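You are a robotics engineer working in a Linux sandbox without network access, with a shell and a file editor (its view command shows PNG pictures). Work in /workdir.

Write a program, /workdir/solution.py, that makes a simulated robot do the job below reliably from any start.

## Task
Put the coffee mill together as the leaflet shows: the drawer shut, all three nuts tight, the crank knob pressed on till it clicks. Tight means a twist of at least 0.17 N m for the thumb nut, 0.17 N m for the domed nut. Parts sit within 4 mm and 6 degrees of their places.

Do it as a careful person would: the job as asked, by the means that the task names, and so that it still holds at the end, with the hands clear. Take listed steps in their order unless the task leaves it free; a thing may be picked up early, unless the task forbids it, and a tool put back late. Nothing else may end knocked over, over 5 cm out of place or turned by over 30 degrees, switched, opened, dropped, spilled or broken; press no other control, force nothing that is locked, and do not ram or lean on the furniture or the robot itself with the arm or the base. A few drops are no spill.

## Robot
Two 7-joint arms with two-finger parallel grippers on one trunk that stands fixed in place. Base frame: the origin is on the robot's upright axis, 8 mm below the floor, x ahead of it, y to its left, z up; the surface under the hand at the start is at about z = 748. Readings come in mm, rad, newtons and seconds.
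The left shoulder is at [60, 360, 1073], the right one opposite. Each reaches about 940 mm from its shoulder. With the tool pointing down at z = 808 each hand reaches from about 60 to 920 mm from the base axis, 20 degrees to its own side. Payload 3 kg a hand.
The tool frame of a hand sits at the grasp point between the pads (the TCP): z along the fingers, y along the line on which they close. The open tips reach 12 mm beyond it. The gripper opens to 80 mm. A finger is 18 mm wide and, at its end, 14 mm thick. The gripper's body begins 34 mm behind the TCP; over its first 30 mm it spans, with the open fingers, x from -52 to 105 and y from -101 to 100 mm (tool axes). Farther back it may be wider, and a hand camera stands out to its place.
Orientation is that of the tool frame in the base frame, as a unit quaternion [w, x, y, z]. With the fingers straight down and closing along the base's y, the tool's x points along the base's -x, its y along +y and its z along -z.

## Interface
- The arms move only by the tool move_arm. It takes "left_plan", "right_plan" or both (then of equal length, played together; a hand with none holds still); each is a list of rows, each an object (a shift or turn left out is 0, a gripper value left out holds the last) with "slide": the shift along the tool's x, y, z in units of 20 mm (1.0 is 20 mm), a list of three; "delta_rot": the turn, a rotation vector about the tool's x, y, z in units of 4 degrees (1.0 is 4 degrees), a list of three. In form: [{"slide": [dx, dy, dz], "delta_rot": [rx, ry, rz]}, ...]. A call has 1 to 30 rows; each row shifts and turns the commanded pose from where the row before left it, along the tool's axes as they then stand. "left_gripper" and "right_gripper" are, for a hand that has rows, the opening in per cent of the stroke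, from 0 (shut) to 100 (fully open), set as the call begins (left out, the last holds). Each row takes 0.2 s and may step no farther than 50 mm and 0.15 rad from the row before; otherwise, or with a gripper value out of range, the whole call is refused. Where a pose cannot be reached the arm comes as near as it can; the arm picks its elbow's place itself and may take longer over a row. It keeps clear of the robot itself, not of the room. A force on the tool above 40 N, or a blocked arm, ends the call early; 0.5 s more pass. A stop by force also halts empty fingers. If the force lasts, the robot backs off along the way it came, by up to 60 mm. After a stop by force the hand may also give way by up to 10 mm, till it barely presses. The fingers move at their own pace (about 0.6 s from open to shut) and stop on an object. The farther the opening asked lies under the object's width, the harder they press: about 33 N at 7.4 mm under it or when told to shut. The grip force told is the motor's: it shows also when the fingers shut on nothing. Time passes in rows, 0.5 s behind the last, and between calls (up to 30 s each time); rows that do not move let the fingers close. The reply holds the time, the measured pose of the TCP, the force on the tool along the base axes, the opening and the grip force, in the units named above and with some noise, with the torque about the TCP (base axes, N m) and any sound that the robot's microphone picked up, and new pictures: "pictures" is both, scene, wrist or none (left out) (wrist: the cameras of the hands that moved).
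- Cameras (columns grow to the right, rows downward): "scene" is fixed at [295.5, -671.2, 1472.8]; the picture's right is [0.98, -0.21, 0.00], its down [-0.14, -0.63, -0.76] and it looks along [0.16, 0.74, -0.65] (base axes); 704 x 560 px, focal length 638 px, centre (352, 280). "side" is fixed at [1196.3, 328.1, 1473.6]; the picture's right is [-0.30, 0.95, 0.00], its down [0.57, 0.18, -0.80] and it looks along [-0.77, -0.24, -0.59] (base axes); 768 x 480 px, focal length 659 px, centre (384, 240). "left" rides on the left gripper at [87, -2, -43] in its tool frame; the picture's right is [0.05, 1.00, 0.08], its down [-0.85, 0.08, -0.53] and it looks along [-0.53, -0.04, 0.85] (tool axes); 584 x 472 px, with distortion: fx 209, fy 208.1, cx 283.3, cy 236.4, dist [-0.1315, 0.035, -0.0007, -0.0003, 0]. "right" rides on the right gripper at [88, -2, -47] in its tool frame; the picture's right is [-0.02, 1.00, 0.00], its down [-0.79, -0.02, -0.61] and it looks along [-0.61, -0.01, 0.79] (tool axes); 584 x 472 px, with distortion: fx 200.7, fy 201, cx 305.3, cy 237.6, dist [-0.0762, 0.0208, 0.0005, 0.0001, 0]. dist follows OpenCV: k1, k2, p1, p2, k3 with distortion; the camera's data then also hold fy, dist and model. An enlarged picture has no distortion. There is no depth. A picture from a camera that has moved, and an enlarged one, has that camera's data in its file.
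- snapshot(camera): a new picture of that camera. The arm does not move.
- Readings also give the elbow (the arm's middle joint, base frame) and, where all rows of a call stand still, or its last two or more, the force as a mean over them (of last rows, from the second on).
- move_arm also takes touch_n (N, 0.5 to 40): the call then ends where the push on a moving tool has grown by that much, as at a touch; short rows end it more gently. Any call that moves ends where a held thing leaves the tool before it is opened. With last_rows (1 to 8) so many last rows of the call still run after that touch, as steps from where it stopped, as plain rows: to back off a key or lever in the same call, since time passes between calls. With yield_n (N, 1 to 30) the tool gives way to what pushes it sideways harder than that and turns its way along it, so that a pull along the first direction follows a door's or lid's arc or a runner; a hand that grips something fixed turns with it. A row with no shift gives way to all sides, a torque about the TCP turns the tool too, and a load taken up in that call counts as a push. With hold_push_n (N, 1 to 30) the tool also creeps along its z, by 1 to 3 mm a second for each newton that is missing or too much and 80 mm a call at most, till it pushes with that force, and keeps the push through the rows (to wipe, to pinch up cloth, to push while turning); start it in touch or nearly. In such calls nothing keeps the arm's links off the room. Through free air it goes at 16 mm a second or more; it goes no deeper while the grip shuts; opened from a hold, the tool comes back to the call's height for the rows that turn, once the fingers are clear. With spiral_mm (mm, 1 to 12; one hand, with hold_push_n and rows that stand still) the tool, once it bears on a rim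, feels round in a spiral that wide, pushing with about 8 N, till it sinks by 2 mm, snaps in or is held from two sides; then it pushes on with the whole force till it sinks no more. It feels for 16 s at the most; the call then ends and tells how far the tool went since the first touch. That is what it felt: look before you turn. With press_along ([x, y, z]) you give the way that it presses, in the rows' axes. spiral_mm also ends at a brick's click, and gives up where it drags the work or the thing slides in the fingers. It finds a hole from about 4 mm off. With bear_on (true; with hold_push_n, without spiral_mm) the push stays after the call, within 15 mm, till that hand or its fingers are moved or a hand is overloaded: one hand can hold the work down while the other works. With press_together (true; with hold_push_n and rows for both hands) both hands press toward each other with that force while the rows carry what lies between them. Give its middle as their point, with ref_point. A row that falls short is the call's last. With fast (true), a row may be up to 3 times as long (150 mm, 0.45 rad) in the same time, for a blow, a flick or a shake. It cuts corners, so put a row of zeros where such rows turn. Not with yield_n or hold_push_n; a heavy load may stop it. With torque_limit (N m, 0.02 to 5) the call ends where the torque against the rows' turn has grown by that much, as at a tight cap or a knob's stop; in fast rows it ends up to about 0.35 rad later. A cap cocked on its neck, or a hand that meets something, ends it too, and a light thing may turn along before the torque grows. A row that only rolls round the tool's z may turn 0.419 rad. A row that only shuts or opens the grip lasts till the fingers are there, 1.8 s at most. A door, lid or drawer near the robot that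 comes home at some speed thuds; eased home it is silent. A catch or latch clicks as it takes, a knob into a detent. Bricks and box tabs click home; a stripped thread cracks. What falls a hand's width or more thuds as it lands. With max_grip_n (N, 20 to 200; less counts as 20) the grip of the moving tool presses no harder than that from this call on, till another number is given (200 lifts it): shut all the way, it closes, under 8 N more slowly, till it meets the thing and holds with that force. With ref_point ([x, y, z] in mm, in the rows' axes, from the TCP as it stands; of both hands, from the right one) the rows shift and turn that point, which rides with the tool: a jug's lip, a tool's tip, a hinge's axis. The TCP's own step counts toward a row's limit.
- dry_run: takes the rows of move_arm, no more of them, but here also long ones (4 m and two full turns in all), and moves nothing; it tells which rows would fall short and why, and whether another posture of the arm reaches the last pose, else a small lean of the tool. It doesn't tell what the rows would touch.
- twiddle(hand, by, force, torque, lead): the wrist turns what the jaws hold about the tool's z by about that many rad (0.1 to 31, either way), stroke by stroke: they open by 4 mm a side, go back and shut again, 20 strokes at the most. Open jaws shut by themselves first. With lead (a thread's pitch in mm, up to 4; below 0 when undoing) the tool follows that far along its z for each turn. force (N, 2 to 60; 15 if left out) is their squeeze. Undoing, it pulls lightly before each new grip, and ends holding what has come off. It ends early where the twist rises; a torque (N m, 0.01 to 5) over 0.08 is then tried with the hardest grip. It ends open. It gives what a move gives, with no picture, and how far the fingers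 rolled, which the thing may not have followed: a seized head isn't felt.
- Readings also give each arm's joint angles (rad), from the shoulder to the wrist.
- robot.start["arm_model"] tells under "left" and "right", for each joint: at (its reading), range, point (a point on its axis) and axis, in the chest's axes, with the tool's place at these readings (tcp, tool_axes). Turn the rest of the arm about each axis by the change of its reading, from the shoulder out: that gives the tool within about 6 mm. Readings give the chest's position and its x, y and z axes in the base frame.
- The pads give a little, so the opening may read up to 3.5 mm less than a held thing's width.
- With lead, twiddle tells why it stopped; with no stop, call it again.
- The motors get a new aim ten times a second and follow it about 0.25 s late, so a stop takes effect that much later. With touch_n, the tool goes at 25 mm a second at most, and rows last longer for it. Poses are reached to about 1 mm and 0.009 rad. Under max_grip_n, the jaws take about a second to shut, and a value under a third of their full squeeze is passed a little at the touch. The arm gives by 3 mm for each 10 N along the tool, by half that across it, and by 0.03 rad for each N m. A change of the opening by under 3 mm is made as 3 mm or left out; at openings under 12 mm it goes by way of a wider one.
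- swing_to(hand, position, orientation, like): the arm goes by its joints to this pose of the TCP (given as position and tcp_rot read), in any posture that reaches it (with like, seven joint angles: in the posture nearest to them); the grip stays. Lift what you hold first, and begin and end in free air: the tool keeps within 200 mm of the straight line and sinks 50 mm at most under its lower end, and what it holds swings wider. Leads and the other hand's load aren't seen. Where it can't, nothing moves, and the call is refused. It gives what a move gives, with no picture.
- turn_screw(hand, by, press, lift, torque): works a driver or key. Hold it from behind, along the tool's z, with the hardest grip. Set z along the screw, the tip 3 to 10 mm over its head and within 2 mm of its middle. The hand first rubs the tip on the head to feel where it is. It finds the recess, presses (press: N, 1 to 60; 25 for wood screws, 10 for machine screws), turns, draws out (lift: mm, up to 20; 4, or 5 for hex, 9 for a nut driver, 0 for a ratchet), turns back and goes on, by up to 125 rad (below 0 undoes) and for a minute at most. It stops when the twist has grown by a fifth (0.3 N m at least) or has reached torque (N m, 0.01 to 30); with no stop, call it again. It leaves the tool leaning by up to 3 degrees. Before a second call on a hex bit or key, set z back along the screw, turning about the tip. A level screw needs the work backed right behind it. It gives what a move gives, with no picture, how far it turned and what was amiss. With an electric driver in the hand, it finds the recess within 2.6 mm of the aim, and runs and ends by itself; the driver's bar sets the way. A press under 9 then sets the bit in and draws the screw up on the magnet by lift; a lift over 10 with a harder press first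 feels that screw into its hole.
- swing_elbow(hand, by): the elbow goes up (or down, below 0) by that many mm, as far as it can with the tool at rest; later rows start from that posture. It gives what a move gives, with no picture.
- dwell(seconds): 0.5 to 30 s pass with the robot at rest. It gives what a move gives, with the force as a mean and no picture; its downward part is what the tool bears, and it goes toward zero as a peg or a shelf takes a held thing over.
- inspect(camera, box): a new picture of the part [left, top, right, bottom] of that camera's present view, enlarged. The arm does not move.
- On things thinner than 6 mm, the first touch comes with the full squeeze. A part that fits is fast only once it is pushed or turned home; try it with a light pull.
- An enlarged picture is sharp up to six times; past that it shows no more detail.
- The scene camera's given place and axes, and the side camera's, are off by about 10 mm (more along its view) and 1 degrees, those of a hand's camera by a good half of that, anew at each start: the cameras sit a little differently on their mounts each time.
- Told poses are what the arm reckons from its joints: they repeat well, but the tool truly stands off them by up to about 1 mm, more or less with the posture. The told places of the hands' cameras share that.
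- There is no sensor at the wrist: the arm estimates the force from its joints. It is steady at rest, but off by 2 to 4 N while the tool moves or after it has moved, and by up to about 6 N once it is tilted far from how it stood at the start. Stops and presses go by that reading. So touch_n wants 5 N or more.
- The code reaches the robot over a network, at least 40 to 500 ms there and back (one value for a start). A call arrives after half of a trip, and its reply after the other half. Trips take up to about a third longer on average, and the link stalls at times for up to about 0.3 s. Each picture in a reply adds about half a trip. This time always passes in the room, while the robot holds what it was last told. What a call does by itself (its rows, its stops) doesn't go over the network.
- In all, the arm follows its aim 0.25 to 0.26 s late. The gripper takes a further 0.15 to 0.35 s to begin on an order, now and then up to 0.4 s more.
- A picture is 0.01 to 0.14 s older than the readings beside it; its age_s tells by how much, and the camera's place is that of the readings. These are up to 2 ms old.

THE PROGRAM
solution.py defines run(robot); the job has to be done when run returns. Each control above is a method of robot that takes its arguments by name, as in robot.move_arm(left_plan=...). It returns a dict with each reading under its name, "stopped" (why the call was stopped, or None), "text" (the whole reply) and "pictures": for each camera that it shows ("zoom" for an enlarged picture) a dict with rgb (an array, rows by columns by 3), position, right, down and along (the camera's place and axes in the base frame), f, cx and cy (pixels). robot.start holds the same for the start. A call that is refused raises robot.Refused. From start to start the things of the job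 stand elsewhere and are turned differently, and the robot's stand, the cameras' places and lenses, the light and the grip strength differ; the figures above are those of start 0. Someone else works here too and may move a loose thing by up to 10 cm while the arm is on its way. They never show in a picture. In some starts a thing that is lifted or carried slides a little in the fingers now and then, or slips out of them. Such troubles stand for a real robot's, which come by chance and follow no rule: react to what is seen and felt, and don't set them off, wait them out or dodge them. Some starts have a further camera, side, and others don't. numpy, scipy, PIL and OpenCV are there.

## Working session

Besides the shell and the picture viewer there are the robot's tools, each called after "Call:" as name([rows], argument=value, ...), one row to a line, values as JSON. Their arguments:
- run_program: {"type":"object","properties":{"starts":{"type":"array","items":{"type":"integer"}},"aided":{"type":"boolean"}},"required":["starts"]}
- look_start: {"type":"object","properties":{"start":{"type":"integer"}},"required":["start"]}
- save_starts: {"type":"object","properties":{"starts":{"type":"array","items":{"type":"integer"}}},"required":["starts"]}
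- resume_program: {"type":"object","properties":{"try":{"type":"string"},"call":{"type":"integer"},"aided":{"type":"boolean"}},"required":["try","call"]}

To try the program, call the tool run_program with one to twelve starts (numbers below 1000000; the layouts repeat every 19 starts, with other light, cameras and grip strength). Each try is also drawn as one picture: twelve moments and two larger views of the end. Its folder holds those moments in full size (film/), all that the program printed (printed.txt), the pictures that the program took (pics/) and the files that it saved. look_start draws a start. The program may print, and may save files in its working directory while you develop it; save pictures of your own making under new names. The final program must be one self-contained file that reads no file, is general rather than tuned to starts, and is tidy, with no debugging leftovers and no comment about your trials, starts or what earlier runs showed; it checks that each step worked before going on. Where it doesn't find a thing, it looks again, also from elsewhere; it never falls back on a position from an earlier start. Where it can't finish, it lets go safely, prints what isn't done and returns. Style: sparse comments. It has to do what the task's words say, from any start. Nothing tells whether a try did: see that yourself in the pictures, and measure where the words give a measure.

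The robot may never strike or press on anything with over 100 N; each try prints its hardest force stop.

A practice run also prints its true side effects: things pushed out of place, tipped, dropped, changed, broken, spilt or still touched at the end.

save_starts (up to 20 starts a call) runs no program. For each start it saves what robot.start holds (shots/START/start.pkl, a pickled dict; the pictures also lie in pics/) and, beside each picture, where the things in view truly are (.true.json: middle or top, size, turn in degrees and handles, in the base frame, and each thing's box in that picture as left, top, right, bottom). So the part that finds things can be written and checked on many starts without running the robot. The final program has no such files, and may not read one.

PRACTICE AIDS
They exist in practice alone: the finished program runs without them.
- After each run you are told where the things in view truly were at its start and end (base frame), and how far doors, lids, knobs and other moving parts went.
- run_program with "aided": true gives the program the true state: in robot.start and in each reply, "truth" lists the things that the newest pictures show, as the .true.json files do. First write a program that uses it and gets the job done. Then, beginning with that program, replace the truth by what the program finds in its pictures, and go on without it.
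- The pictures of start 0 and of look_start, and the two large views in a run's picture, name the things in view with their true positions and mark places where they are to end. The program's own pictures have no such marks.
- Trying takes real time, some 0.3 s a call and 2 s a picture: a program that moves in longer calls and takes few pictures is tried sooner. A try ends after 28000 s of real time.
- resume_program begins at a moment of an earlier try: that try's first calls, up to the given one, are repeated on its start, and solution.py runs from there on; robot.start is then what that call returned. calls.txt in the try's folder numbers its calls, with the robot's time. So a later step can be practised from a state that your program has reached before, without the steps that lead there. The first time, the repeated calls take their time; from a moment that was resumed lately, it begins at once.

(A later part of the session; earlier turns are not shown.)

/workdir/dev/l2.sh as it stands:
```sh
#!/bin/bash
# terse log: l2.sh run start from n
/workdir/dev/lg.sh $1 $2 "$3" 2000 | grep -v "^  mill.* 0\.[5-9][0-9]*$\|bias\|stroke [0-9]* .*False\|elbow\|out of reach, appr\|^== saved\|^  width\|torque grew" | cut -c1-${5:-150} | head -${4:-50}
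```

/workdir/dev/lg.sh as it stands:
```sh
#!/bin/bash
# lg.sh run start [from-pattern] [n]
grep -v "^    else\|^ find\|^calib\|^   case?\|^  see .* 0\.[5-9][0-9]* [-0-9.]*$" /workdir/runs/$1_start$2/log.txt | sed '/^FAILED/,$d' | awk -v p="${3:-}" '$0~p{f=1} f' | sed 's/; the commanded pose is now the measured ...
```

```bash
cd /workdir; cat src/c_parts.py; dev/l2.sh 032 0 "####  sleeve" 32 170; ls runs/032_start0 | head; tail -c 2500 runs/032_start0/printed.txt
```

```text
# ---------------------------------------------------------------- the mill (nominal mm; each start has its own scale)

CASE_TOP, CASE_FRONT, CASE_FLOOR = 95.0, 56.9, 11.6
STUD_X, STUD_SHOULDER, STUD_TOP = 59.1, 143.4, 162.0
LID_KNOB_Y, CRANK_PIN_X, REST_TOP = 30.45, 85.9, 13.3


def segment(r, y, z, n=25):
    a = np.linspace(np.arcsin(y / r), np.pi - np.arcsin(y / r), n)
    return np.c_[r * np.cos(a), r * np.sin(a), np.full(n, z)]


def cog(z):
    a = np.radians(np.arange(12)[:, None] * 30 + np.array([-9.0, -5.5, 5.5, 9.0])).ravel()
    r = np.tile([19.05, 17.65, 17.65, 19.05], 12)
    return np.c_[r * np.cos(a), r * np.sin(a), np.full(48, z)]


def case_mesh():
    def face(a, z0, z1, y):
        return np.array([[a, y, z1], [a, y, z0], [-a, y, z0], [-a, y, z1]])

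    stud = lathe((5.24, CASE_TOP), (5.24, STUD_SHOULDER), (2.85, STUD_SHOULDER), (2.85, 160.5), (1.9, STUD_TOP), n=20)
    walls = loft([face(40.66, 11.42, 53.46, 48), face(40.66, 11.42, 53.46, -CASE_FRONT),
                  face(64.5, 11.41, 84.25, -CASE_FRONT), face(64.5, 11.41, 84.25, CASE_FRONT)])
    return (block(-73.8, 73.8, -66.3, 66.3, 0.9, 11.4) + walls + holed_plate(72.2, 62.65, 23.4, 84.25, CASE_TOP)
            + block(-23.85, 23.85, -CASE_FRONT - 0.1, -CASE_FRONT, 63.6, 76.6)
            + stud.moved(shift(STUD_X)) + stud.moved(shift(-STUD_X)))


def part_meshes():
    hole, rail = lathe((3.43, -0.02), (3.43, 7.27), n=24), block(-3.7, 3.7, -46, 46, 4, REST_TOP)
    return {
        'case': case_mesh(),
        'drawer': loft([oblong(-39.55, 39.55, 0, 101.1, 0), oblong(-39.55, 39.55, 0, 101.1, 40.1),
                        oblong(-35.58, 35.58, 0.1, 97.1, 40.1), oblong(-35.58, 35.58, 0.1, 97.1, 3.5)])
        + block(-45.17, 45.17, -7.8, 0.2, 0.7, 45.8)
        + lathe((4.1, 7.8), (4.1, 19.5), (9.55, 19.5), (9.55, 27.6), n=24).moved(shift(z=23.8) @ turn(EX, 90)),
        'ring': lathe((22.88, 0.2), (22.88, 21.4), (26.7, 21.4), (26.7, 31.8), (17.9, 31.8), (17.9, 0.2), closed=True),
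        'spindle': lathe((2.4, 0), (2.4, 7.3), (15.3, 7.3), (15.3, 13.5), (6.5, 41.3), (4.73, 41.3), (4.73, 110.6), n=24)
        + block(-3.15, 3.15, -3.15, 3.15, 110.6, 128.6) + lathe((2.83, 128.6), (2.83, 138.5), (1.85, 140), n=20),
        'hopper': lathe((30.47, 0.5), (30.47, 13.5), (49.5, 38.45), (49.5, 47.5), (46.6, 47.5), (46.6, 39.5),
                        (25.86, 11.2), (27.2, 10.6), (27.2, 0.5), closed=True, n=60),
        'bridge': block(-70.45, 70.45, -10.4, 10.4, 0, 7.25) + lathe((5.2, -0.02), (5.2, 7.27), n=24)
        + hole.moved(shift(STUD_X)) + hole.moved(shift(-STUD_X)),
        'thumb nut': lathe((7.5, 0), (7.5, 2.9), (11.8, 2.9), (11.8, 12), (9.5, 12.65), (4, 12.65), (3.2, 11.88))
        + lathe((3.2, 11), (3.2, 11.9)),
        'lid': loft([segment(45.55, 12.35, 0), segment(45.55, 12.35, 6.05)])
        + loft([segment(50.8, 11.6, 6.05), segment(50.8, 11.6, 8.45)])
        + lathe((4.66, 8.45), (4.66, 11.3), (6.65, 13.3), (6.65, 22.3), (5.15, 23.8), n=24).moved(shift(y=LID_KNOB_Y)),
        'sleeve': lathe((8.6, 0), (8.6, 12.65), (5.5, 12.65), (5.2, 0), closed=True),
        'setting ring': loft([cog(0), cog(7.4)]) + block(-3.5, 3.5, -3.5, 3.5, -0.02, 7.42),
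        'crank': block(-10.32, 10.32, -10.32, 10.32, 0, 10.6) + block(-3.62, 3.62, -3.62, 3.62, -0.02, 10.62)
        + block(10.32, 93.3, -6.55, 6.55, 0.9, 6.4)
        + lathe((3.8, 6.4), (3.8, 23.7), (2.8, 24.7), n=20).moved(shift(CRANK_PIN_X)),
        'domed nut': lathe((7.47, 0), (7.47, 3.15), (10.9, 3.15), (10.9, 12.25), (7.5, 12.65), (7.5, 15.15),
                           (3.65, 18.55)),
        'knob': lathe((4.6, 12), (4.6, 0), (10.43, 0), (10.43, 17.73))
        + lathe((10.5, 17.73), (15.07, 23.7), (15.07, 34.2), (12.7, 37.55), (6.2, 39.9)),
        'rest': block(-66.5, 66.5, -47, 47, 0, 4) + rail.moved(shift(40.5)) + rail.moved(shift(-40.5)),
        'holder': block(-28.6, 28.6, -28.6, 28.6, 0, 5) + lathe((22.9, 5), (22.9, 22.7), (16.5, 22.7), (16.5, 10.5)),
    }


def leaflet_meshes(width):
    """The lower rim of the leaning leaflet, by which it is found, and the room that it takes up."""
    a = width / 2
    bars = block(-a, a, 0, 2, 0, 1), block(-a, 2 - a, 2, 130, 0, 1), block(a - 2, a, 2, 130, 0, 1)
    solid = loft([oblong(-a - 10, a + 10, 0, 0.95 * a, 0), oblong(-a - 10, a + 10, 0.93 * a, 0.95 * a, 1.29 * a)])
    return [bar.moved(turn(EX, 54)) for bar in bars], solid


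ROUND = 24
TURNS = {'case': 1, 'drawer': 1, 'spindle': 4, 'bridge': 2, 'lid': 1, 'setting ring': 4, 'crank': 1,
         'rest': 2, 'holder': 4}
# the ways in which a part can lie, other than upright
TIPPED = {
    'drawer': [turn(EY, 90), turn(EY, -90), turn(EY, 180)],
    'ring': [turn(EY, 79.8), turn(EY, 180)],
    'spindle': [turn(EY, 95.7)],
    'hopper': [turn(EY, 63.4), turn(EY, 180)],
    'bridge': [turn(EX, 90)],
    'thumb nut': [turn(EY, 90), turn(EY, 180)],
    'lid': [turn(EX, 132), turn(EX, -134.5), turn(EX, 180)],
    'sleeve': [turn(EY, 90)],
    'setting ring': [turn(EY, 90)],
    'crank': [turn(EX, 90), turn(EX, -90), turn(EY, 190.2)],
    'domed nut': [turn(EY, 90), turn(EY, 139)],
    'knob': [turn(EY, 78.9), turn(EY, 180)],
    'holder': [turn(EY, 180)],
}
# the ranges of log(red / green), log(green / blue) and log(brightness)
BRASS, STEEL = ((-0.1, 0.7, 3.3), (0.55, 3.0, 5.1)), ((-0.2, -0.15, 4.0), (0.3, 0.42, 5.5))
IRON, WOOD = ((-0.5, -0.25, 2.0), (0.35, 0.45, 3.8)), ((0.05, 0.15, 3.5), (0.55, 1.2, 5.3))
STUFF = {'ring': STEEL, 'spindle': STEEL, 'sleeve': STEEL, 'bridge': IRON, 'crank': IRON, 'lid': BRASS, 'thumb nut': BRASS,
         'setting ring': BRASS, 'domed nut': BRASS, 'hopper': ((0.6, -0.3, 2.8), (2.2, 1.6, 4.5))}
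# where a part that lies on a wrong side can be pinched: x, z and its width there
WAISTS = {'ring': (0, 25.0, 53.0), 'hopper': (0, 7.0, 60.6), 'thumb nut': (0, 6.0, 23.0), 'sleeve': (0, 6.3, 16.6),
          'setting ring': (0, 3.7, 37.3), 'crank': (70, 3.6, 13.1), 'domed nut': (0, 7.7, 21.4), 'knob': (0, 9.0, 20.5)}
LOOK_ALIKE = {'thumb nut': 'domed nut', 'domed nut': 'thumb nut'}

# seat: the part's pose on the case; depth: its way in from the first contact; release: how far short of the seat the
# hand lets it go; slack: how far short it may come to rest; play: how far it may be turned while feeling for its way in
Fitting = namedtuple('Fitting', 'kind seat depth release slack play host', defaults=(0.0, 2.2, 0.0, None))
LEAFLET = [
    Fitting('drawer', shift(0, -CASE_FRONT, CASE_FLOOR), 101.0, release=58.0, slack=90.0),
    Fitting('ring', shift(z=74.5), 20.5),
    Fitting('spindle', shift(z=54.2), 52.0),
    Fitting('hopper', shift(z=CASE_TOP), 10.4),
    Fitting('bridge', shift(z=STUD_SHOULDER), 50.5, release=8.0, play=1.0, host='spindle'),
    Fitting('thumb nut', shift(STUD_X, 0, 150.8), 11.7, slack=8.8),
    Fitting('thumb nut', shift(-STUD_X, 0, 150.8), 11.7, slack=8.8),
    Fitting('lid', shift(z=136.4), 14.0),
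    Fitting('lid', shift(z=136.4) @ turn(EZ, 180), 14.0),
    Fitting('sleeve', shift(z=150.8), 43.2, host='spindle'),
    Fitting('setting ring', shift(z=164.8), 29.2, play=7.0, host='spindle'),
    Fitting('crank', shift(z=172.2), 21.8, play=7.0, host='spindle'),
    Fitting('domed nut', shift(z=182.8), 11.2, slack=8.8, host='spindle'),
    Fitting('knob', shift(CRANK_PIN_X, 0, 180.1), 16.8, slack=10.0, host='crank'),
]

# G: the tool's pose in the part's frame; exact: whether the part can be fitted from this grip
Grip = namedtuple('Grip', 'G width cost exact')


def slant(grip):
    return angle(-grip.G[:3, 2], EZ)


def pinches(kind, scale):
    if kind not in WAISTS:
        return []
    x, z, width = np.array(WAISTS[kind]) * scale
    return [Grip(shift(x, 0, z) @ turn(EY, pitch) @ turn(EZ, yaw) @ DOWN @ shift(aside, 0, -7.5), width, 0.0, False)
            for pitch in range(20, 166, 5) for yaw in (0, 180) for aside in (-3.5, 3.5)]


def part_grips(scale):
    def grips(point, width, yaws=(0,), exact=15, roll=0, cost=0.0, pitches=(0, -15, 15, -26, 26, -36, 36, -45, 45)):
        return [Grip(pose(np.array(point) * scale) @ turn(EX, roll) @ turn(EZ, yaw) @ turn(EY, pitch) @ DOWN,
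                     width * scale, cost, abs(pitch) <= exact) for pitch in pitches for yaw in yaws]

    both, round_about, never = (0, 180), range(0, 360, 30), -1
    return {
        'case': [g for y in (-42.5, 42.5) for g in grips((0, y, 88), 41.3, both, pitches=(0,))],
        'drawer': [g for x in (-37.57, 37.57) for g in grips((x, 18, 42), 3.5, (90,), pitches=(-15,))
                   + grips((x, 40, 38), 3.5, (90, -90), never)] + grips((0, 99.1, 38), 3.5, both, never, cost=2.0),
        'ring': grips((0, 0, 35.5), 52.6),
        'spindle': grips((0, 0, 123), 6.4, exact=26) + grips((-7.6, 0, 96), 9.2, exact=51, pitches=(-51,))
        + [g for x in (-1, 1) for g in grips((4 * x, 0, 58), 9.0, exact=never, pitches=(96 * x, 76 * x))],
        'hopper': grips((0, 44.8, 35.5), 4.6, both, roll=-33),
        'bridge': grips((0, 0, 14.5), 20.7, exact=0),
        'thumb nut': grips((0, 0, 15), 22),
        'lid': grips((0, LID_KNOB_Y, 24.5), 12, round_about),
        'sleeve': grips((0, 0, 14.2), 16),
        'setting ring': grips((0, 0, 13.6), 37.3, (0, 30, 60), 0),
        'crank': grips((0, 0, 14.5), 20.6, both, 0) + grips((35, 0, 14), 13.1, both, never, cost=1.0)
        + grips((CRANK_PIN_X, 0, 21), 6, round_about, never, cost=3.0),
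        'domed nut': grips((0, 0, 15.5), 21),
        'knob': grips((0, 0, 31), 29.3, pitches=(0, -15, 15)) + grips((-2.5, 0, 31.5), 29.3, exact=42, pitches=(-42,))
        + [g for x in (-1, 1) for g in grips((3 * x, 0, 29.5), 29.3, exact=never, pitches=(79 * x, 59 * x, 99 * x))]
        + grips((0, 7, 20), 39.3, both, never, -90, 2.0, (0,)),
    }
####  sleeve t=292 n=166
take sleeve left 5.6 lean 36 open 14 t=292 n=166
  > 321.4 left heard: thud
thrown
## lies sleeve [349.02  44.13 757.99] yaw -50.9 tilt 90.0 T: d[ 0.05 -1.94 -1.99] yaw -54 tilt 90
carry sleeve to [362.23 -22.23 753.71] yaw -45.0 tilt 30.0
take sleeve left 3.2 lean 15 open 14 t=337 n=193
  see sleeve [348.03  44.57 757.99] yaw 160.6 tilt 90.0 0.47 0.0
  see sleeve [349.83  42.27 755.33] yaw -1.5 tilt 88.8 0.47 0.0
  inhand [ 0.17 -0.39  0.1 ] yaw -0.0 tilt 0.1 0.61 15.1 vs grip [-0.12 -0.4  -0.17] yaw 0.1 tilt 0.4
  set down [-0.74 -0.23 -0.98] yaw 0.1 tilt 0.3
take sleeve left 1.0 lean 0 open 14 t=380 n=219
  see sleeve [363.33 -21.06 749.4 ] yaw -89.9 tilt 0.0 0.39 0.0
the sleeve is not where it was; trying again
!! TROUBLE t=389 n=223 fetch>take
take sleeve left 1.0 lean 0 open 14 t=398 n=233
  see sleeve [363.49 -20.93 749.4 ] yaw -88.6 tilt 0.0 0.39 0.0
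the sleeve is not where it was; trying again
!! TROUBLE t=407 n=237 fetch>take
take sleeve left 1.0 lean 0 open 14 t=415 n=247
  see sleeve [363.31 -21.31 749.41] yaw -89.4 tilt 0.0 0.4 0.0
the sleeve is not where it was; trying again
!! TROUBLE t=425 n=251 fetch>take
take sleeve left 1.0 lean 0 open 14 t=433 n=261
  see sleeve [363.46 -21.2  749.41] yaw -88.6 tilt 0.0 0.41 0.0
the sleeve is not where it was; trying again
!! TROUBLE t=442 n=265 fetch>take
take sleeve left 1.0 lean 0 open 14 t=452 n=276
  see sleeve [363.52 -21.28 749.4 ] yaw -91.6 tilt 0.0 0.38 0.0
the sleeve is not where it was; trying again
!! TROUBLE t=461 n=280 fetch>take
take sleeve left 1.0 lean 0 open 14 t=470 n=290
calls.txt
film
film.png
fit
log.txt
pics
printed.txt
solution.py
state_69.pkl
```

```bash
cd /workdir; ls runs/032_start0/fit | awk -F_ '$1>=215 && $1<=240' | tr '\n' ' '; dev/lg.sh 032 0 "n=223" 14; cat dev/fits.py; cat src/b_vision.py
```

```text
0219_69.jpg 0219_70.jpg 0219_71.jpg 0219_72.jpg 0219_73.jpg 0219_74.jpg 0219_75.jpg 0219_76.jpg 0219_77.jpg 0219_78.jpg 0219_79.jpg 0219_80.jpg 0219_81.jpg 0219_82.jpg 0219_83.jpg 0219_84.jpg 0221_85.jpg 0221_86.jpg 0223_87.jpg 0223_88.jpg 0223_89.jpg 0223_90.jpg 0233_00.jpg 0233_01.jpg 0233_02.jpg 0233_03.jpg 0233_04.jpg 0233_05.jpg 0233_06.jpg 0233_91.jpg 0233_92.jpg 0233_93.jpg 0233_94.jpg 0233_95.jpg 0233_96.jpg 0233_97.jpg 0233_98.jpg 0233_99.jpg 0235_07.jpg 0235_08.jpg 0237_09.jpg 0237_10.jpg 0237_11.jpg 0237_12.jpg !! TROUBLE t=389 n=223 fetch>take
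take sleeve left 1.0 lean 0 open 14 t=398 n=233
  see sleeve [363.49 -20.93 749.4 ] yaw -88.6 tilt 0.0 0.39 0.0
the sleeve is not where it was; trying again
!! TROUBLE t=407 n=237 fetch>take
take sleeve left 1.0 lean 0 open 14 t=415 n=247
  see sleeve [363.31 -21.31 749.41] yaw -89.4 tilt 0.0 0.4 0.0
the sleeve is not where it was; trying again
!! TROUBLE t=425 n=251 fetch>take
take sleeve left 1.0 lean 0 open 14 t=433 n=261
  see sleeve [363.46 -21.2  749.41] yaw -88.6 tilt 0.0 0.41 0.0
the sleeve is not where it was; trying again
!! TROUBLE t=442 n=265 fetch>take
  > 452.1 left left hand out of reach, approached as far as the arm can: row 1
import sys,glob,os
sys.path.insert(0,'/workdir/dev'); from mont import mont
# fits.py cols width run_start:call,call/k ...
fs=[]
for a in sys.argv[3:]:
    d,ns=a.split(':'); r,s=d.split('_')
    for n in ns.split(','):
        n,_,k=n.partition('/'); n=int(n); L=[]
        while not L: L=sorted(glob.glob(f'/workdir/runs/{r}_start{s}/fit/{n:04d}_*'),key=os.path.getmtime); n-=1
        fs.append(L[min(int(k or 0),len(L)-1)])
print([os.path.basename(f) for f in fs])
mont(fs,int(sys.argv[1]),'/workdir/v/a.png',int(sys.argv[2]))


# ---------------------------------------------------------------- pictures

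class View:
    """An undistorted picture and the pose of its camera."""

    def __init__(self, picture, blockers=()):
        self.rgb = np.asarray(picture['rgb'])
        self.f, self.centre = picture['f'], np.array([picture['cx'], picture['cy']]) - 0.5
        self.T = camera_pose(picture)
        self.size = np.array(self.rgb.shape[1::-1])
        self.blockers = list(blockers)
        self.source = self.seen = self._slopes = None

    @property
    def eye(self):
        return self.T[:3, 3]

    def project(self, points, T=None):
        T = self.T if T is None else T
        X = (points - T[:3, 3]) @ T[:3, :3]
        return self.centre + self.f * X[..., :2] / np.maximum(X[..., 2:], 1.0)

    def rays(self, pixels):
        d = (np.asarray(pixels, float) - self.centre) / self.f
        return np.concatenate([d, np.ones_like(d[..., :1])], -1) @ self.T[:3, :3].T

    def on_level(self, pixels, z):
        d = self.rays(pixels)
        return self.eye + d * (z - self.eye[2]) / np.minimum(d[..., 2:], -1e-3)

    def inside(self, pixels, margin=3):
        within = ((pixels > margin) & (pixels < self.size - 1 - margin)).all(-1)
        return within if self.seen is None else within & (sample(self.seen, pixels) > 0)

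    def per_mm(self, point):
        return self.f / max((point - self.eye) @ self.T[:3, 2], 1.0)

    def slopes(self):
        if self._slopes is None:
            image = cv2.GaussianBlur(self.rgb.astype(np.float32), (0, 0), 1.0)
            self._slopes = [np.int16(cv2.Sobel(image, -1, 1, 0, scale=8)), np.int16(cv2.Sobel(image, -1, 0, 1, scale=8)),
                            np.int16(64 * (cv2.GaussianBlur(image.mean(2), (0, 0), 5.0) + 25.0))]
        return self._slopes

    def slope(self, pixels, normals):
        """The change of colour in the given directions and at right angles to them, and the local brightness."""
        gx, gy, level = (np.float32(sample(image, pixels)) for image in self.slopes())
        c, s = np.float32(normals[..., :1]), np.float32(normals[..., 1:])
        return norm(gx * c + gy * s, axis=-1), norm(gx * s - gy * c, axis=-1), level


def camera_pose(picture):
    u, _, vt = np.linalg.svd(np.array([picture['right'], picture['down'], picture['along']], float).T)
    return pose(picture['position'], u @ vt)


def sample(image, pixels):
    flat = np.asarray(pixels, np.float32).reshape(-1, 2)
    grid = np.zeros((len(flat) // 1024 + 1, 1024, 2), np.float32)
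    grid.reshape(-1, 2)[:len(flat)] = flat
    out = cv2.remap(image, grid, None, cv2.INTER_LINEAR, borderMode=cv2.BORDER_REPLICATE)
    return out.reshape(-1, *image.shape[2:])[:len(flat)].reshape(pixels.shape[:-1] + image.shape[2:])


def mosaic(tiles, bounds, f=640.0):
    """Pictures taken from one place, joined into one that looks straight down and takes in the bounds."""
    R = turn(EX, 180)[:3, :3]
    corners = (bounds - tiles[0].eye) @ R
    corners = f * corners[:, :2] / corners[:, 2:]
    lo = np.floor(corners.min(0))
    w, h = (corners.max(0) - lo).astype(int)
    view = View({'rgb': np.zeros((h, w, 3), np.uint8), 'f': f, 'cx': -lo[0], 'cy': -lo[1], 'position': tiles[0].eye,
                 'right': R[:, 0], 'down': R[:, 1], 'along': R[:, 2]})
    total, weight = np.zeros((h, w, 3), np.float32), np.zeros((h, w), np.float32)
    square = np.array([[-100, -100], [100, -100], [100, 100], [-100, 100]])
    for tile in tiles:
        pixels = tile.size / 2 + square
        H = cv2.getPerspectiveTransform(np.float32(pixels), np.float32(view.project(tile.eye + 300 * tile.rays(pixels))))
        inset = np.minimum.outer(*(np.minimum(np.arange(n), np.arange(n)[::-1]) for n in tile.size[::-1]))
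        share = cv2.warpPerspective(np.float32(np.maximum(inset - 2, 0)), H, (w, h))
        total += cv2.warpPerspective(cv2.GaussianBlur(tile.rgb, (0, 0), 0.6), H, (w, h)) * share[..., None]
        weight += share
    view.rgb[:] = total / np.maximum(weight, 1e-6)[..., None]
    view.seen = cv2.erode(np.uint8(weight > 0) & ~silhouette(view, tiles[0].blockers), np.ones((9, 9)), borderValue=0)
    return view


def silhouette(view, solids):
    mask = np.zeros(view.size[::-1], np.uint8)
    for mesh, T in solids:
        for triangle in np.int32(np.clip(view.project(apply(T, mesh.V)), -3e4, 3e4).round())[mesh.F]:
            cv2.fillConvexPoly(mask, triangle, 1)
    return mask


def hidden(points, eye, solids):
    """Which points lie behind one of the solids, given as (mesh, pose)."""
    d = points - eye
    reach = norm(d, axis=1)
    d = (d / reach[:, None]).astype(np.float32)
    out = np.zeros(len(points), bool)
    for mesh, T in solids:
        a, b, c = (apply(T, mesh.V) - eye)[mesh.F].transpose(1, 0, 2)
        n = np.cross(b - a, c - a)
        level = (n * a).sum(1)
        front = level < 0
        a, b, c, n, level = a[front], b[front], c[front], n[front], level[front]
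        within = np.ones((len(d), len(a)), bool)
        for p, q in ((a, b), (b, c), (c, a)):
            within &= d @ unit(np.cross(q, p)).T.astype(np.float32) > -1e-7
        i, j = np.nonzero(within)
        depth = level[j] / np.minimum((d[i] * n[j]).sum(1), -1e-9)
        out[i[(depth > 0) & (depth < reach[i] - 0.4)]] = True
    return out


def outline(mesh, T, view, others=(), spacing=4.0, most=500):
    """Points on the edges of a mesh that show in a view, and their directions, in the mesh's frame."""
    pairs, n1, n2, sharp = mesh.edges()
    sight = apply(inv(T), view.eye) - mesh.V[pairs[:, 0]]
    f1, f2 = (n1 * sight).sum(1) > 0, (n2 * sight).sum(1) > 0
    pairs = pairs[(f1 != f2) | (sharp & f1)]
    ends = view.project(apply(T, mesh.V))[pairs]
    run = np.r_[0, np.cumsum(np.minimum(norm(ends[:, 1] - ends[:, 0], axis=1), 3000))]
    at = np.arange(spacing / 2, run[-1], spacing)
    k = np.searchsorted(run, at) - 1
    part = ((at - run[k]) / (run[k + 1] - run[k]))[:, None]
    a, b = mesh.V[pairs[k, 0]], mesh.V[pairs[k, 1]]
    points = a + part * (b - a)
    world = apply(T, points)
    keep = np.flatnonzero(view.inside(view.project(world)))
    keep = keep[::len(keep) // (2 * most) + 1]
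    keep = keep[~hidden(world[keep], view.eye, [(mesh, T), *others])]
    outline.last = pairs[k][keep], part[keep]  #DEV
    return points[keep], unit(b - a)[keep]


def edge_normals(view, points, directions):
    pixels = view.project(points)
    t = unit(view.project(points + 0.1 * directions) - pixels)
    return pixels, np.stack([-t[..., 1], t[..., 0]], -1)


def saturate(contrast):
    return contrast ** 2 / (contrast ** 2 + 0.035 ** 2)


class Match:
    """The picture's edges near the outline of a mesh: up to four for each outline point."""

    def __init__(self, mesh, T, view, others, reach):
        self.view = view
        self.points, directions = outline(mesh, T, view, others)
        self.source = outline.last  #DEV
        self.pixels, self.normals = edge_normals(view, apply(T, self.points), directions @ T[:3, :3].T)
        steps = np.arange(-np.ceil(reach) - 2, np.ceil(reach) + 2.1, 0.5)
        n = self.normals[:, None]
        line = self.pixels[:, None] + n * steps[:, None]
        along = n[..., ::-1] * [1.5, -1.5]
        g, grain, level = np.mean([view.slope(line + k * along, n) for k in (-1, 0, 1)], 0)
        lo, mid, hi = g[:, :-2], g[:, 1:-1], g[:, 2:]
        contrast = (np.maximum(g - grain, 0) / level * view.inside(line, 1))[:, 1:-1] * (mid > lo) * (mid >= hi)
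        place = steps[1:-1] + 0.25 * (hi - lo) / np.maximum(2 * mid - lo - hi, 1e-6) * (contrast > 0)
        best = np.argsort(-contrast, axis=1)[:, :4]
        self.offsets = np.take_along_axis(place, best, 1)
        contrast = np.take_along_axis(contrast, best, 1)
        self.strength = saturate(contrast) * np.sqrt(contrast / (contrast[:, :1] + 1e-6))

    def across(self, pixels):
        return ((pixels - self.pixels) * self.normals).sum(1)

    def pull(self, at, sigma):
        gap = self.offsets - at[:, None]
        w = self.strength * np.exp(-0.5 * (gap / sigma) ** 2)
        total = w.sum(1)
        return (w * gap).sum(1) / (total + 1e-9), total / (total + 0.25)


def settle(matches, place, x, prior, sigmas):
    """Moves the parameters x so that the outlines, at place(x) across their edges, meet the picture's edges."""
    for sigma in sigmas:
        at = place(x)
        flat = np.concatenate(at)
        J = np.array([(np.concatenate(place(x + 1e-2 * e)) - flat) / 1e-2 for e in np.eye(len(x))]).T
        splits = np.cumsum([len(a) for a in at])[:-1]
        dx = np.zeros(len(x))
        for _ in range(6):
            pulls = [m.pull(a, sigma) for m, a in zip(matches, np.split(flat + J @ dx, splits))]
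            gap, w = (np.concatenate(v) for v in zip(*pulls))
            JW = J.T * w / (3 * sigma) ** 2
            dx += np.linalg.solve(JW @ J + np.diag(prior ** -2.0), JW @ gap - (x + dx) / prior ** 2)
        x = x + dx
    return x


def fit(mesh, T, views, prior, reach, others=(), axes=None):
    """The pose near T at which a mesh meets the edges in the views, and the share of its outline found there.

    prior: how far it may be off, as shifts (mm) and turns (degrees) along the given axes.
    reach: how far from its outline edges are sought at first (mm).
    """
    axes = np.eye(3) if axes is None else axes[:3, :3]
    x, prior = np.zeros(6), np.maximum(np.asarray(prior, float), 1e-3)
    reach = max(reach * np.mean([v.per_mm(apply(T, mesh.V.mean(0))) for v in views]), 4.0)

    def posed(x):
        return nudge(T, np.r_[axes @ x[:3], axes @ x[3:]])

    def place(x):
        return [m.across(m.view.project(apply(posed(x), m.points))) for m in matches]

    for r in np.geomspace(reach, 3.0, 2 + int(np.log2(reach / 3.0) * 1.3)):
        matches = [Match(mesh, posed(x), v, [*others, *v.blockers], r) for v in views]
        x = settle(matches, place, x, prior, [r / 2, r / 3.2])
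    found = np.concatenate([m.pull(a, 1.2)[1] for m, a in zip(matches, place(x))])
    quality = found.sum() / (len(found) + 10)
    trace_fit(mesh, T, posed(x), views, others, quality)  #DEV
    return posed(x), quality


def best_fit(fits):
    return max(fits, key=lambda f: f[1])


def clearly_better(new, old):
    return new if new[1] > old[1] + 0.07 else old


class EdgeMap:
    """For a view that looks straight down: how well each place shows an edge of each of eight directions."""
    SEEN = 1024

    def __init__(self, view):
        self.view, self.open = view, view.seen[::2, ::2].copy()
        gx, gy, level = map(np.float32, view.slopes())
        xx, yy, xy = (gx * gx).sum(2), (gy * gy).sum(2), (gx * gy).sum(2)
        strength = 15.49 * saturate(np.sqrt(xx + yy) / level)
        c, s = (xx - yy) / (xx + yy + 1), 2 * xy / (xx + yy + 1)
        self.layers = [cv2.dilate(np.uint8(strength * np.maximum(c * np.cos(a) + s * np.sin(a), 0) ** 2 + 0.5),
                                  np.ones((2, 2)))[::2, ::2].copy() for a in np.float32(np.arange(8) * np.pi / 4)]

    def cover(self, solid):
        self.open &= ~cv2.dilate(silhouette(self.view, [solid]), np.ones((9, 9)))[::2, ::2]

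    def spread(self, pixels):
        discs = [cv2.getStructuringElement(cv2.MORPH_ELLIPSE, (2 * round(pixels * k / 2) + 1,) * 2) for k in (0.5, 1.1)]
        return np.array([(sum(cv2.dilate(layer * self.open, d) for d in discs) // 2 + np.uint16(self.SEEN)) * self.open
                         for layer in self.layers])


def sketch(mesh, sight):
    """Up to 60 points of a mesh's outline as it shows from about that direction."""
    key = tuple(np.round(unit(sight) * 3.5))
    if key not in mesh.sketches:
        along, size = -unit(np.array(key) + 0.01), norm(np.ptp(mesh.V, axis=0))
        right = unit(np.cross(along, [0.8, 0.6, 0.01]))
        view = View({'rgb': np.zeros((400, 400, 0)), 'f': 2000, 'cx': 200, 'cy': 200, 'right': right, 'along': along,
                     'down': np.cross(along, right), 'position': mesh.corners().mean(0) - 6 * size * along})
        points, directions = outline(mesh, np.eye(4), view, most=120)
        some = np.linspace(0, len(points) - 1, 60).astype(int)
        mesh.sketches[key] = points[some], directions[some]
    return mesh.sketches[key]


def search(mesh, stances, maps, area, step, count):
    """The likeliest poses of a mesh, as (score, pose): each of the stances, shifted over the area (x0, x1, y0, y1)."""
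    middle = mesh.corners().mean(0)
    layers = [m.spread(step * m.view.per_mm(apply(stances[0], middle))) for m in maps]
    offsets = np.arange(-80, 80, step)
    found = []
    for x, y in np.mgrid[area[0] + 80:area[1] + 80:160, area[2] + 80:area[3] + 80:160].reshape(2, -1).T:
        near = apply(shift(x, y) @ stances[0], middle) + oblong(-70, 70, -70, 70, 0)
        useful = [(m.view, layer) for m, layer in zip(maps, layers) if m.view.inside(m.view.project(near)).any()]
        for T in shift(x, y) @ np.array(stances if useful else []).reshape(-1, 4, 4):
            total = seen = 0
            for view, layer in useful:
                points, directions = sketch(mesh, apply(inv(T), view.eye) - middle)
                points = apply(T, points)
                pixels, normals = edge_normals(view, points, directions @ T[:3, :3].T)
                way = np.round(np.arctan2(normals[:, 1], normals[:, 0]) * 8 / np.pi).astype(int) % 8
                moves = np.outer(view.f / (view.eye[2] - points[:, 2]), offsets)
                _, h, w = layer.shape
                columns = np.clip((pixels[:, :1] + moves + 1.5) // 2, 0, w - 1).astype(int)
                rows = np.clip((pixels[:, 1:] - moves + 1.5) // 2, 0, h - 1).astype(int)
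                sums = layer.take(((way[:, None] * h + rows) * w)[:, None] + columns[..., None]).sum(0, np.uint16)
                total, seen = total + sums % EdgeMap.SEEN, seen + sums // EdgeMap.SEEN
            score = np.float32(total / 15 / (np.maximum(seen, 42) + 6))
            peaks = np.argwhere((score > 0.2) & (score >= cv2.dilate(score, np.ones((9, 9)))))
            for i, j in sorted(peaks, key=lambda p: -score[p[0], p[1]])[:3]:
                found.append((score[i, j], shift(offsets[i], offsets[j]) @ T))
    best = []
    for score, T in sorted(found, key=lambda f: -f[0]):
        if all(norm(apply(T - other, mesh.corners()), axis=1).max() > 4 * step for _, other in best):
            best.append((score, T))
            if len(best) == count:
                break
    return best
```

```bash
cd /workdir; rm -f v/a.png; python3 dev/fits.py 3 480 032_0:223/0,221/0,219/0; dev/l2.sh 032 0 "####  domed nut" 40 200; dev/l2.sh 032 18 "####  knob" 24 200;  dev/l2.sh 032 1 "####  thumb nut" 20 200; dev/lg.sh 032 10 "####  drawer" 22
```

```text
['0223_87.jpg', '0221_85.jpg', '0219_69.jpg']
####  domed nut t=806 n=492
take domed nut right 5.5 lean 36 open 14 t=806 n=492
  > 833.2 right stopped in row 8 (right hand): the held thing left the tool
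the right arm stopped: stopped in row 8 (right hand): the held thing left the tool
take domed nut right 6.6 lean 36 open 14 t=848 n=517
  > 874.5 right heard: thud
thrown
  see domed nut [ 465.67 -303.3  749.42] yaw -1.9 tilt 0.0 0.19 0.03
  see domed nut [ 465.55 -304.14  749.42] yaw -2.2 tilt 0.0 0.17 0.02
  see domed nut [ 466.09 -303.22  749.42] yaw -0.1 tilt 0.0 0.18 0.01
the domed nut is nowhere to be seen; trying again
!! TROUBLE t=942 n=596 recover>find_again>find_anywhere
  see domed nut [ 465.35 -303.81  749.42] yaw -1.8 tilt 0.0 0.19 -0.02
  see domed nut [ 465.45 -303.31  749.42] yaw 1.1 tilt 0.0 0.18 0.01
  see domed nut [ 465.73 -303.27  749.42] yaw 1.1 tilt 0.0 0.18 0.02
  see domed nut [ 465.71 -303.16  749.43] yaw 0.8 tilt 0.0 0.16 0.0
the domed nut is nowhere to be seen; trying again
!! TROUBLE t=1022 n=665 recover>find_again>find_anywhere
  see domed nut [ 465.66 -302.96  749.42] yaw -1.1 tilt 0.0 0.18 0.04
  see domed nut [ 465.67 -303.13  749.43] yaw 0.4 tilt 0.0 0.17 0.02
  see domed nut [ 466.  -303.28  749.43] yaw -1.1 tilt 0.0 0.19 0.01
the domed nut is nowhere to be seen; trying again
!! TROUBLE t=1096 n=732 recover>find_again>find_anywhere
  see domed nut [ 477.11 -287.67  749.42] yaw 1.1 tilt 0.0 0.07 -0.0
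  see domed nut [ 466.08 -302.47  749.42] yaw -1.1 tilt 0.0 0.2 0.06
  see domed nut [ 465.66 -303.17  749.42] yaw 0.7 tilt 0.0 0.19 0.04
the domed nut is nowhere to be seen; trying again
!! TROUBLE t=1168 n=798 recover>find_again>find_anywhere
  see domed nut [ 465.93 -303.2  749.43] yaw -1.6 tilt 0.0 0.19 0.03
  see domed nut [ 465.71 -303.53  749.42] yaw -1.7 tilt 0.0 0.21 0.01
  see domed nut [ 465.62 -303.01  749.42] yaw 0.8 tilt 0.0 0.18 0.02
the domed nut is nowhere to be seen; trying again
!! TROUBLE t=1241 n=864 recover>find_again>find_anywhere
  see domed nut [ 465.58 -303.18  749.43] yaw 0.3 tilt 0.0 0.18 0.01
the domed nut is nowhere to be seen; trying again
!! TROUBLE t=1311 n=927 recover>find_again>find_anywhere
  see domed nut [ 465.67 -303.25  749.42] yaw 2.1 tilt 0.0 0.21 0.01
  see domed nut [ 465.58 -303.38  749.43] yaw 0.1 tilt 0.0 0.19 -0.01
  see domed nut [ 465.48 -303.36  749.43] yaw -0.1 tilt 0.0 0.18 0.03
the domed nut is nowhere to be seen; trying again
####  knob t=224 n=129
take knob left 3.9 lean 0 open 7 t=224 n=129
  > 255.2 left heard: thud
thrown
  see knob [ 551.74 -339.86  753.92] yaw 62.4 tilt 78.9 0.23 0.0
the knob is nowhere to be seen; trying again
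!! TROUBLE t=321 n=204 recover>find_again>find_anywhere
  see knob [ 350.93 -181.18  743.85] yaw 1.1 tilt 0.0 0.17 0.0
  see knob [275.56 -31.75 753.92] yaw -152.5 tilt 78.9 -0.03 0.0
  see knob [ 550.01 -340.95  758.59] yaw 61.6 tilt 69.7 0.34 0.0
the knob is nowhere to be seen; trying again
!! TROUBLE t=403 n=269 recover>find_again>find_anywhere
  see knob [ 350.54 -181.52  743.86] yaw 0.0 tilt 0.0 0.16 0.0
  see knob [ 552.61 -339.23  753.92] yaw 63.4 tilt 78.9 0.22 0.0
the knob is nowhere to be seen; trying again
!! TROUBLE t=479 n=332 recover>find_again>find_anywhere
  see knob [ 349.67 -179.69  743.85] yaw 1.2 tilt 0.0 0.18 0.0
  see knob [ 552.43 -339.8  753.91] yaw 63.3 tilt 78.9 0.25 0.0
the knob is nowhere to be seen; trying again
!! TROUBLE t=552 n=394 recover>find_again>find_anywhere
  see knob [ 350.64 -181.87  743.85] yaw 0.3 tilt 0.0 0.15 0.0
  see knob [ 350.74 -181.32  743.85] yaw 0.8 tilt 0.0 0.18 0.0
  see knob [ 552.6  -339.37  753.91] yaw 63.5 tilt 78.9 0.25 0.0
the knob is nowhere to be seen; trying again
####  thumb nut t=1198 n=827
take thumb nut left 5.6 lean 36 open 14 t=1198 n=827
  > 1230.5 left heard: thud
thrown
  see thumb nut [736.73 419.13 743.3 ] yaw 1.8 tilt 0.0 0.09 0.02
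  see thumb nut [734.68 419.22 754.73] yaw 109.7 tilt 90.0 0.1 -0.04
  see thumb nut [ 540.55 -116.3  743.24] yaw 1.0 tilt 0.0 0.07 0.36
  see thumb nut [ 538.23 -116.91  748.18] yaw 0.3 tilt 6.5 0.08 0.11
the thumb nut is nowhere to be seen; trying again
!! TROUBLE t=1293 n=907 recover>find_again>find_anywhere
  see thumb nut [736.3  412.77 755.55] yaw -179.2 tilt 180.0 0.17 0.01
  see thumb nut [ 542.  -114.83  755.53] yaw -179.7 tilt 180.0 -0.01 0.22
  see thumb nut [ 540.85 -115.34  757.43] yaw 177.5 tilt 177.9 0.18 0.17
the thumb nut is nowhere to be seen; trying again
!! TROUBLE t=1351 n=971 recover>find_again>find_anywhere
  see thumb nut [737.41 406.76 754.72] yaw 104.7 tilt 90.0 0.17 -0.01
  see thumb nut [737.58 407.16 754.72] yaw 98.8 tilt 90.0 0.14 -0.0
  see thumb nut [736.99 406.18 759.72] yaw -120.1 tilt 91.4 0.24 0.01
  see thumb nut [ 540.62 -115.12  757.59] yaw 178.2 tilt 177.6 0.11 0.21
  see thumb nut [ 538.66 -114.47  743.28] yaw -178.7 tilt 0.0 -0.08 0.33
####  drawer t=600 n=357
take drawer left 6.0 lean 36 open 14 t=600 n=357
  width 3.7 3.4 33.9 z -0.4
thrown
  > 630.9 left left hand out of reach, approached as far as the arm can: row 3 (row 3: joint 5, 6, 7 at its end (1 is at the shoulder); short by 30.0 mm and 0.07 rad)
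the left arm stopped: out of reach; trying again
!! TROUBLE t=631 n=374 recover>find_again>vantage>travel>fly>go
  > 633.0 left left hand out of reach, approached as far as the arm can: row 2 (row 2: joint 5, 6, 7 at its end (1 is at the shoulder); short by 5.0 mm and 0.0 rad)
  > 634.9 left left hand out of reach, approached as far as the arm can: row 1 (row 1: joint 5, 6, 7 at its end (1 is at the shoulder); short by 29.0 mm and 0.07 rad)
the left arm stopped: out of reach; trying again
!! TROUBLE t=635 n=378 recover>find_again>vantage>travel>fly>go
  > 636.9 left left hand out of reach, approached as far as the arm can: row 2 (row 2: joint 5, 6, 7 at its end (1 is at the shoulder); short by 5.0 mm and 0.0 rad)
  > 638.8 left left hand out of reach, approached as far as the arm can: row 1 (row 1: joint 5, 6, 7 at its end (1 is at the shoulder); short by 29.0 mm and 0.07 rad)
the left arm stopped: out of reach; trying again
!! TROUBLE t=639 n=382 recover>find_again>vantage>travel>fly>go
  > 640.9 left left hand out of reach, approached as far as the arm can: row 2 (row 2: joint 5, 6, 7 at its end (1 is at the shoulder); short by 3.0 mm and 0.0 rad)
  > 642.8 left left hand out of reach, approached as far as the arm can: row 1 (row 1: joint 5, 6, 7 at its end (1 is at the shoulder); short by 28.0 mm and 0.07 rad)
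the left arm stopped: out of reach; trying again
!! TROUBLE t=643 n=386 recover>find_again>vantage>travel>fly>go
  > 644.6 left left hand out of reach, approached as far as the arm can: row 1 (row 1: joint 5, 6, 7 at its end (1 is at the shoulder); short by 3.0 mm and 0.0 rad)
  > 646.5 left left hand out of reach, approached as far as the arm can: row 1 (row 1: joint 5, 6, 7 at its end (1 is at the shoulder); short by 28.0 mm and 0.07 rad)
the left arm stopped: out of reach; trying again
```

View /workdir/v/a.png

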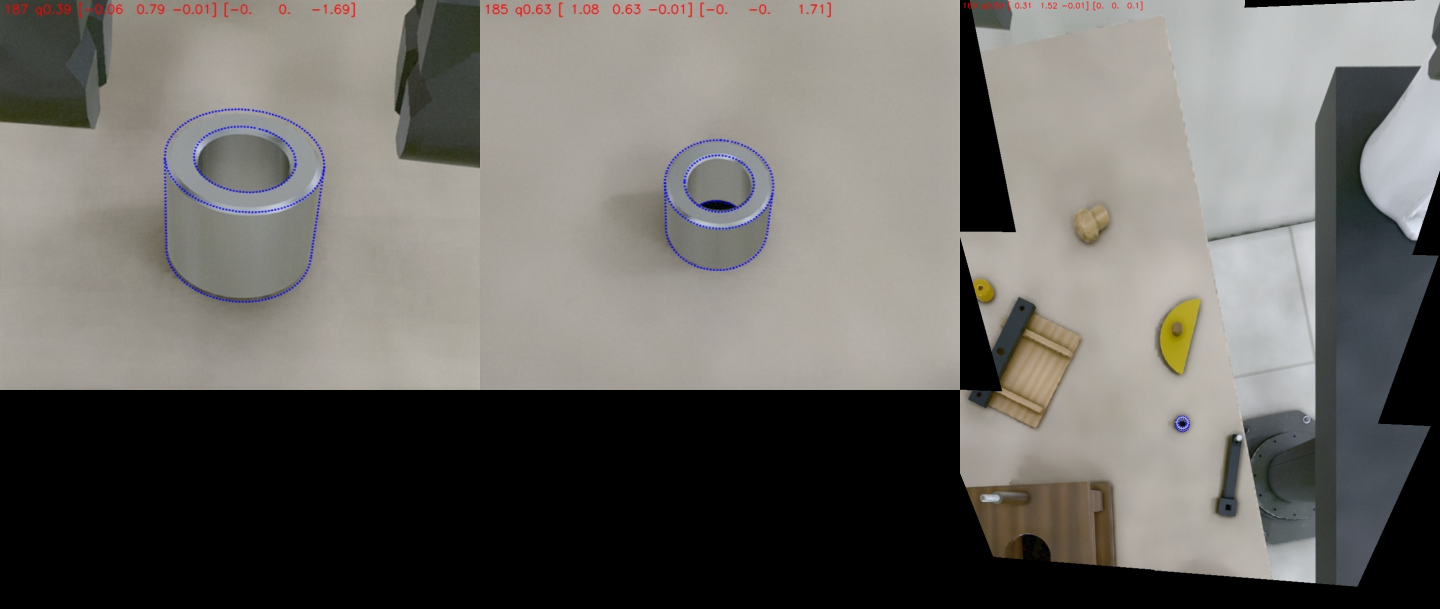

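```bash
cd /workdir; ls runs/032_start0/film runs/032_start0/pics | head -30; grep -n "find domed" runs/032_start0/log.txt | head -4;  grep -n "find knob" runs/032_start18/log.txt | head -4;  grep -n "find thumb" runs/032_start1/log.txt | head -6; cat dev/trace.py | head -80
```

```text
runs/032_start0/film:
00_0s.png
01_35s.png
02_104s.png
03_158s.png
04_232s.png
05_321s.png
06_501s.png
07_689s.png
08_903s.png
09_1056s.png
10_1238s.png
11_1389s.png

runs/032_start0/pics:
000_left.json
000_left.png
000_right.json
000_right.png
000_scene.json
000_scene.png
000_side.json
000_side.png
006_zoom.json
006_zoom.png
007_zoom.json
007_zoom.png
008_zoom.json
008_zoom.png
009_zoom.json
23: find domed nut [([664.0, -218.0], 0.49), ([665.0, 73.0], 0.44), ([616.0, -193.0], 0.4)]
242: find domed nut [([593.0, -190.0], 0.48), ([590.0, -186.0], 0.38)]
253: find domed nut [([462.0, -309.0], 0.33), ([472.0, -292.0], 0.3)]
260: find domed nut [([465.0, -308.0], 0.31)]
21: find knob [([315.0, -128.0], 0.7), ([345.0, -130.0], 0.36), ([345.0, -133.0], 0.32)]
63: find knob []
66: find knob []
67: find knob [([551.0, -343.0], 0.32)]
25: find thumb nut [([565.0, -38.0], 0.69), ([426.0, 237.0], 0.67)]
26: find thumb nut [([426.0, 237.0], 0.67), ([567.0, -34.0], 0.33)]
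322: find thumb nut [([735.0, 414.0], 0.35), ([738.0, 415.0], 0.32)]
325: find thumb nut []
326: find thumb nut [([543.0, -117.0], 0.37), ([544.0, -116.0], 0.35)]
331: find thumb nut [([734.0, 413.0], 0.33)]


import pickle, os, time
TR = dict(n=0, truth={}, pics=[], draw=True)
np.set_printoptions(precision=2, suppress=True, linewidth=200)
def draw(view, solids, others=(), gam=0.6, cols=((255, 0, 0), (0, 200, 0), (255, 0, 255), (0, 0, 255)), im=None):
    if im is None: im = np.ascontiguousarray((255 * (view.rgb[..., ::-1] / 255.) ** gam).astype(np.uint8))
    for i, (m, T) in enumerate(solids):
        P, _ = outline(m, T, view, list(others) + view.blockers, spacing=4, most=2000)
        for u in view.project(apply(T, P)): cv2.circle(im, tuple((u * 16).round().astype(int)), 9, cols[i % len(cols)], -1, cv2.LINE_AA, 4)
    return im
def trace_fit(mesh, T0, T, views, others, q):
    if not TR['draw']: return
    os.makedirs('fit', exist_ok=True)
    for v in views[-1:]:
        im = np.ascontiguousarray(draw(v, [(mesh, T)], others)[::-1, ::-1]); TR['n'] += 1
        cv2.putText(im, f"{TR['n']} q{q:.2f} {T[:3,3]-T0[:3,3]} {np.degrees(rotvec(T[:3,:3]@T0[:3,:3].T))}", (4, 16), 0, .5, (0, 0, 255), 1, cv2.LINE_AA)
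        cv2.imwrite(f"fit/{getattr(TR.get('robot'),'n',0):04d}_{TR['n']%100:02d}.jpg", im)
def now(): return f"t={TR.get('t',0):.0f} n={getattr(TR.get('robot'),'n',0)}"
def trace_reply(arm, r):
    TR['t'] = r['t']
    extra = [l for l in r['text'].split('\n') if l and not l.startswith(('left_', 'right_', 'chest', 't:', 'truth', 'stops so far', 'left joints allow', 'right joints allow')) and 'changed by as much as was asked' not in l]
    if extra: print('   >', r['t'], arm.side, ' | '.join(extra)[:400])
def trace_picture(arm, r):
    for t in r.get('truth') or []: TR['truth'].setdefault(t['name'], []).append(t)
    TR['last'] = r.get('truth')
def ps(T): return f"{T[:3,3]} yaw {yaw_of(T):.1f} tilt {angle(T[:3,2],EZ):.1f}"
```

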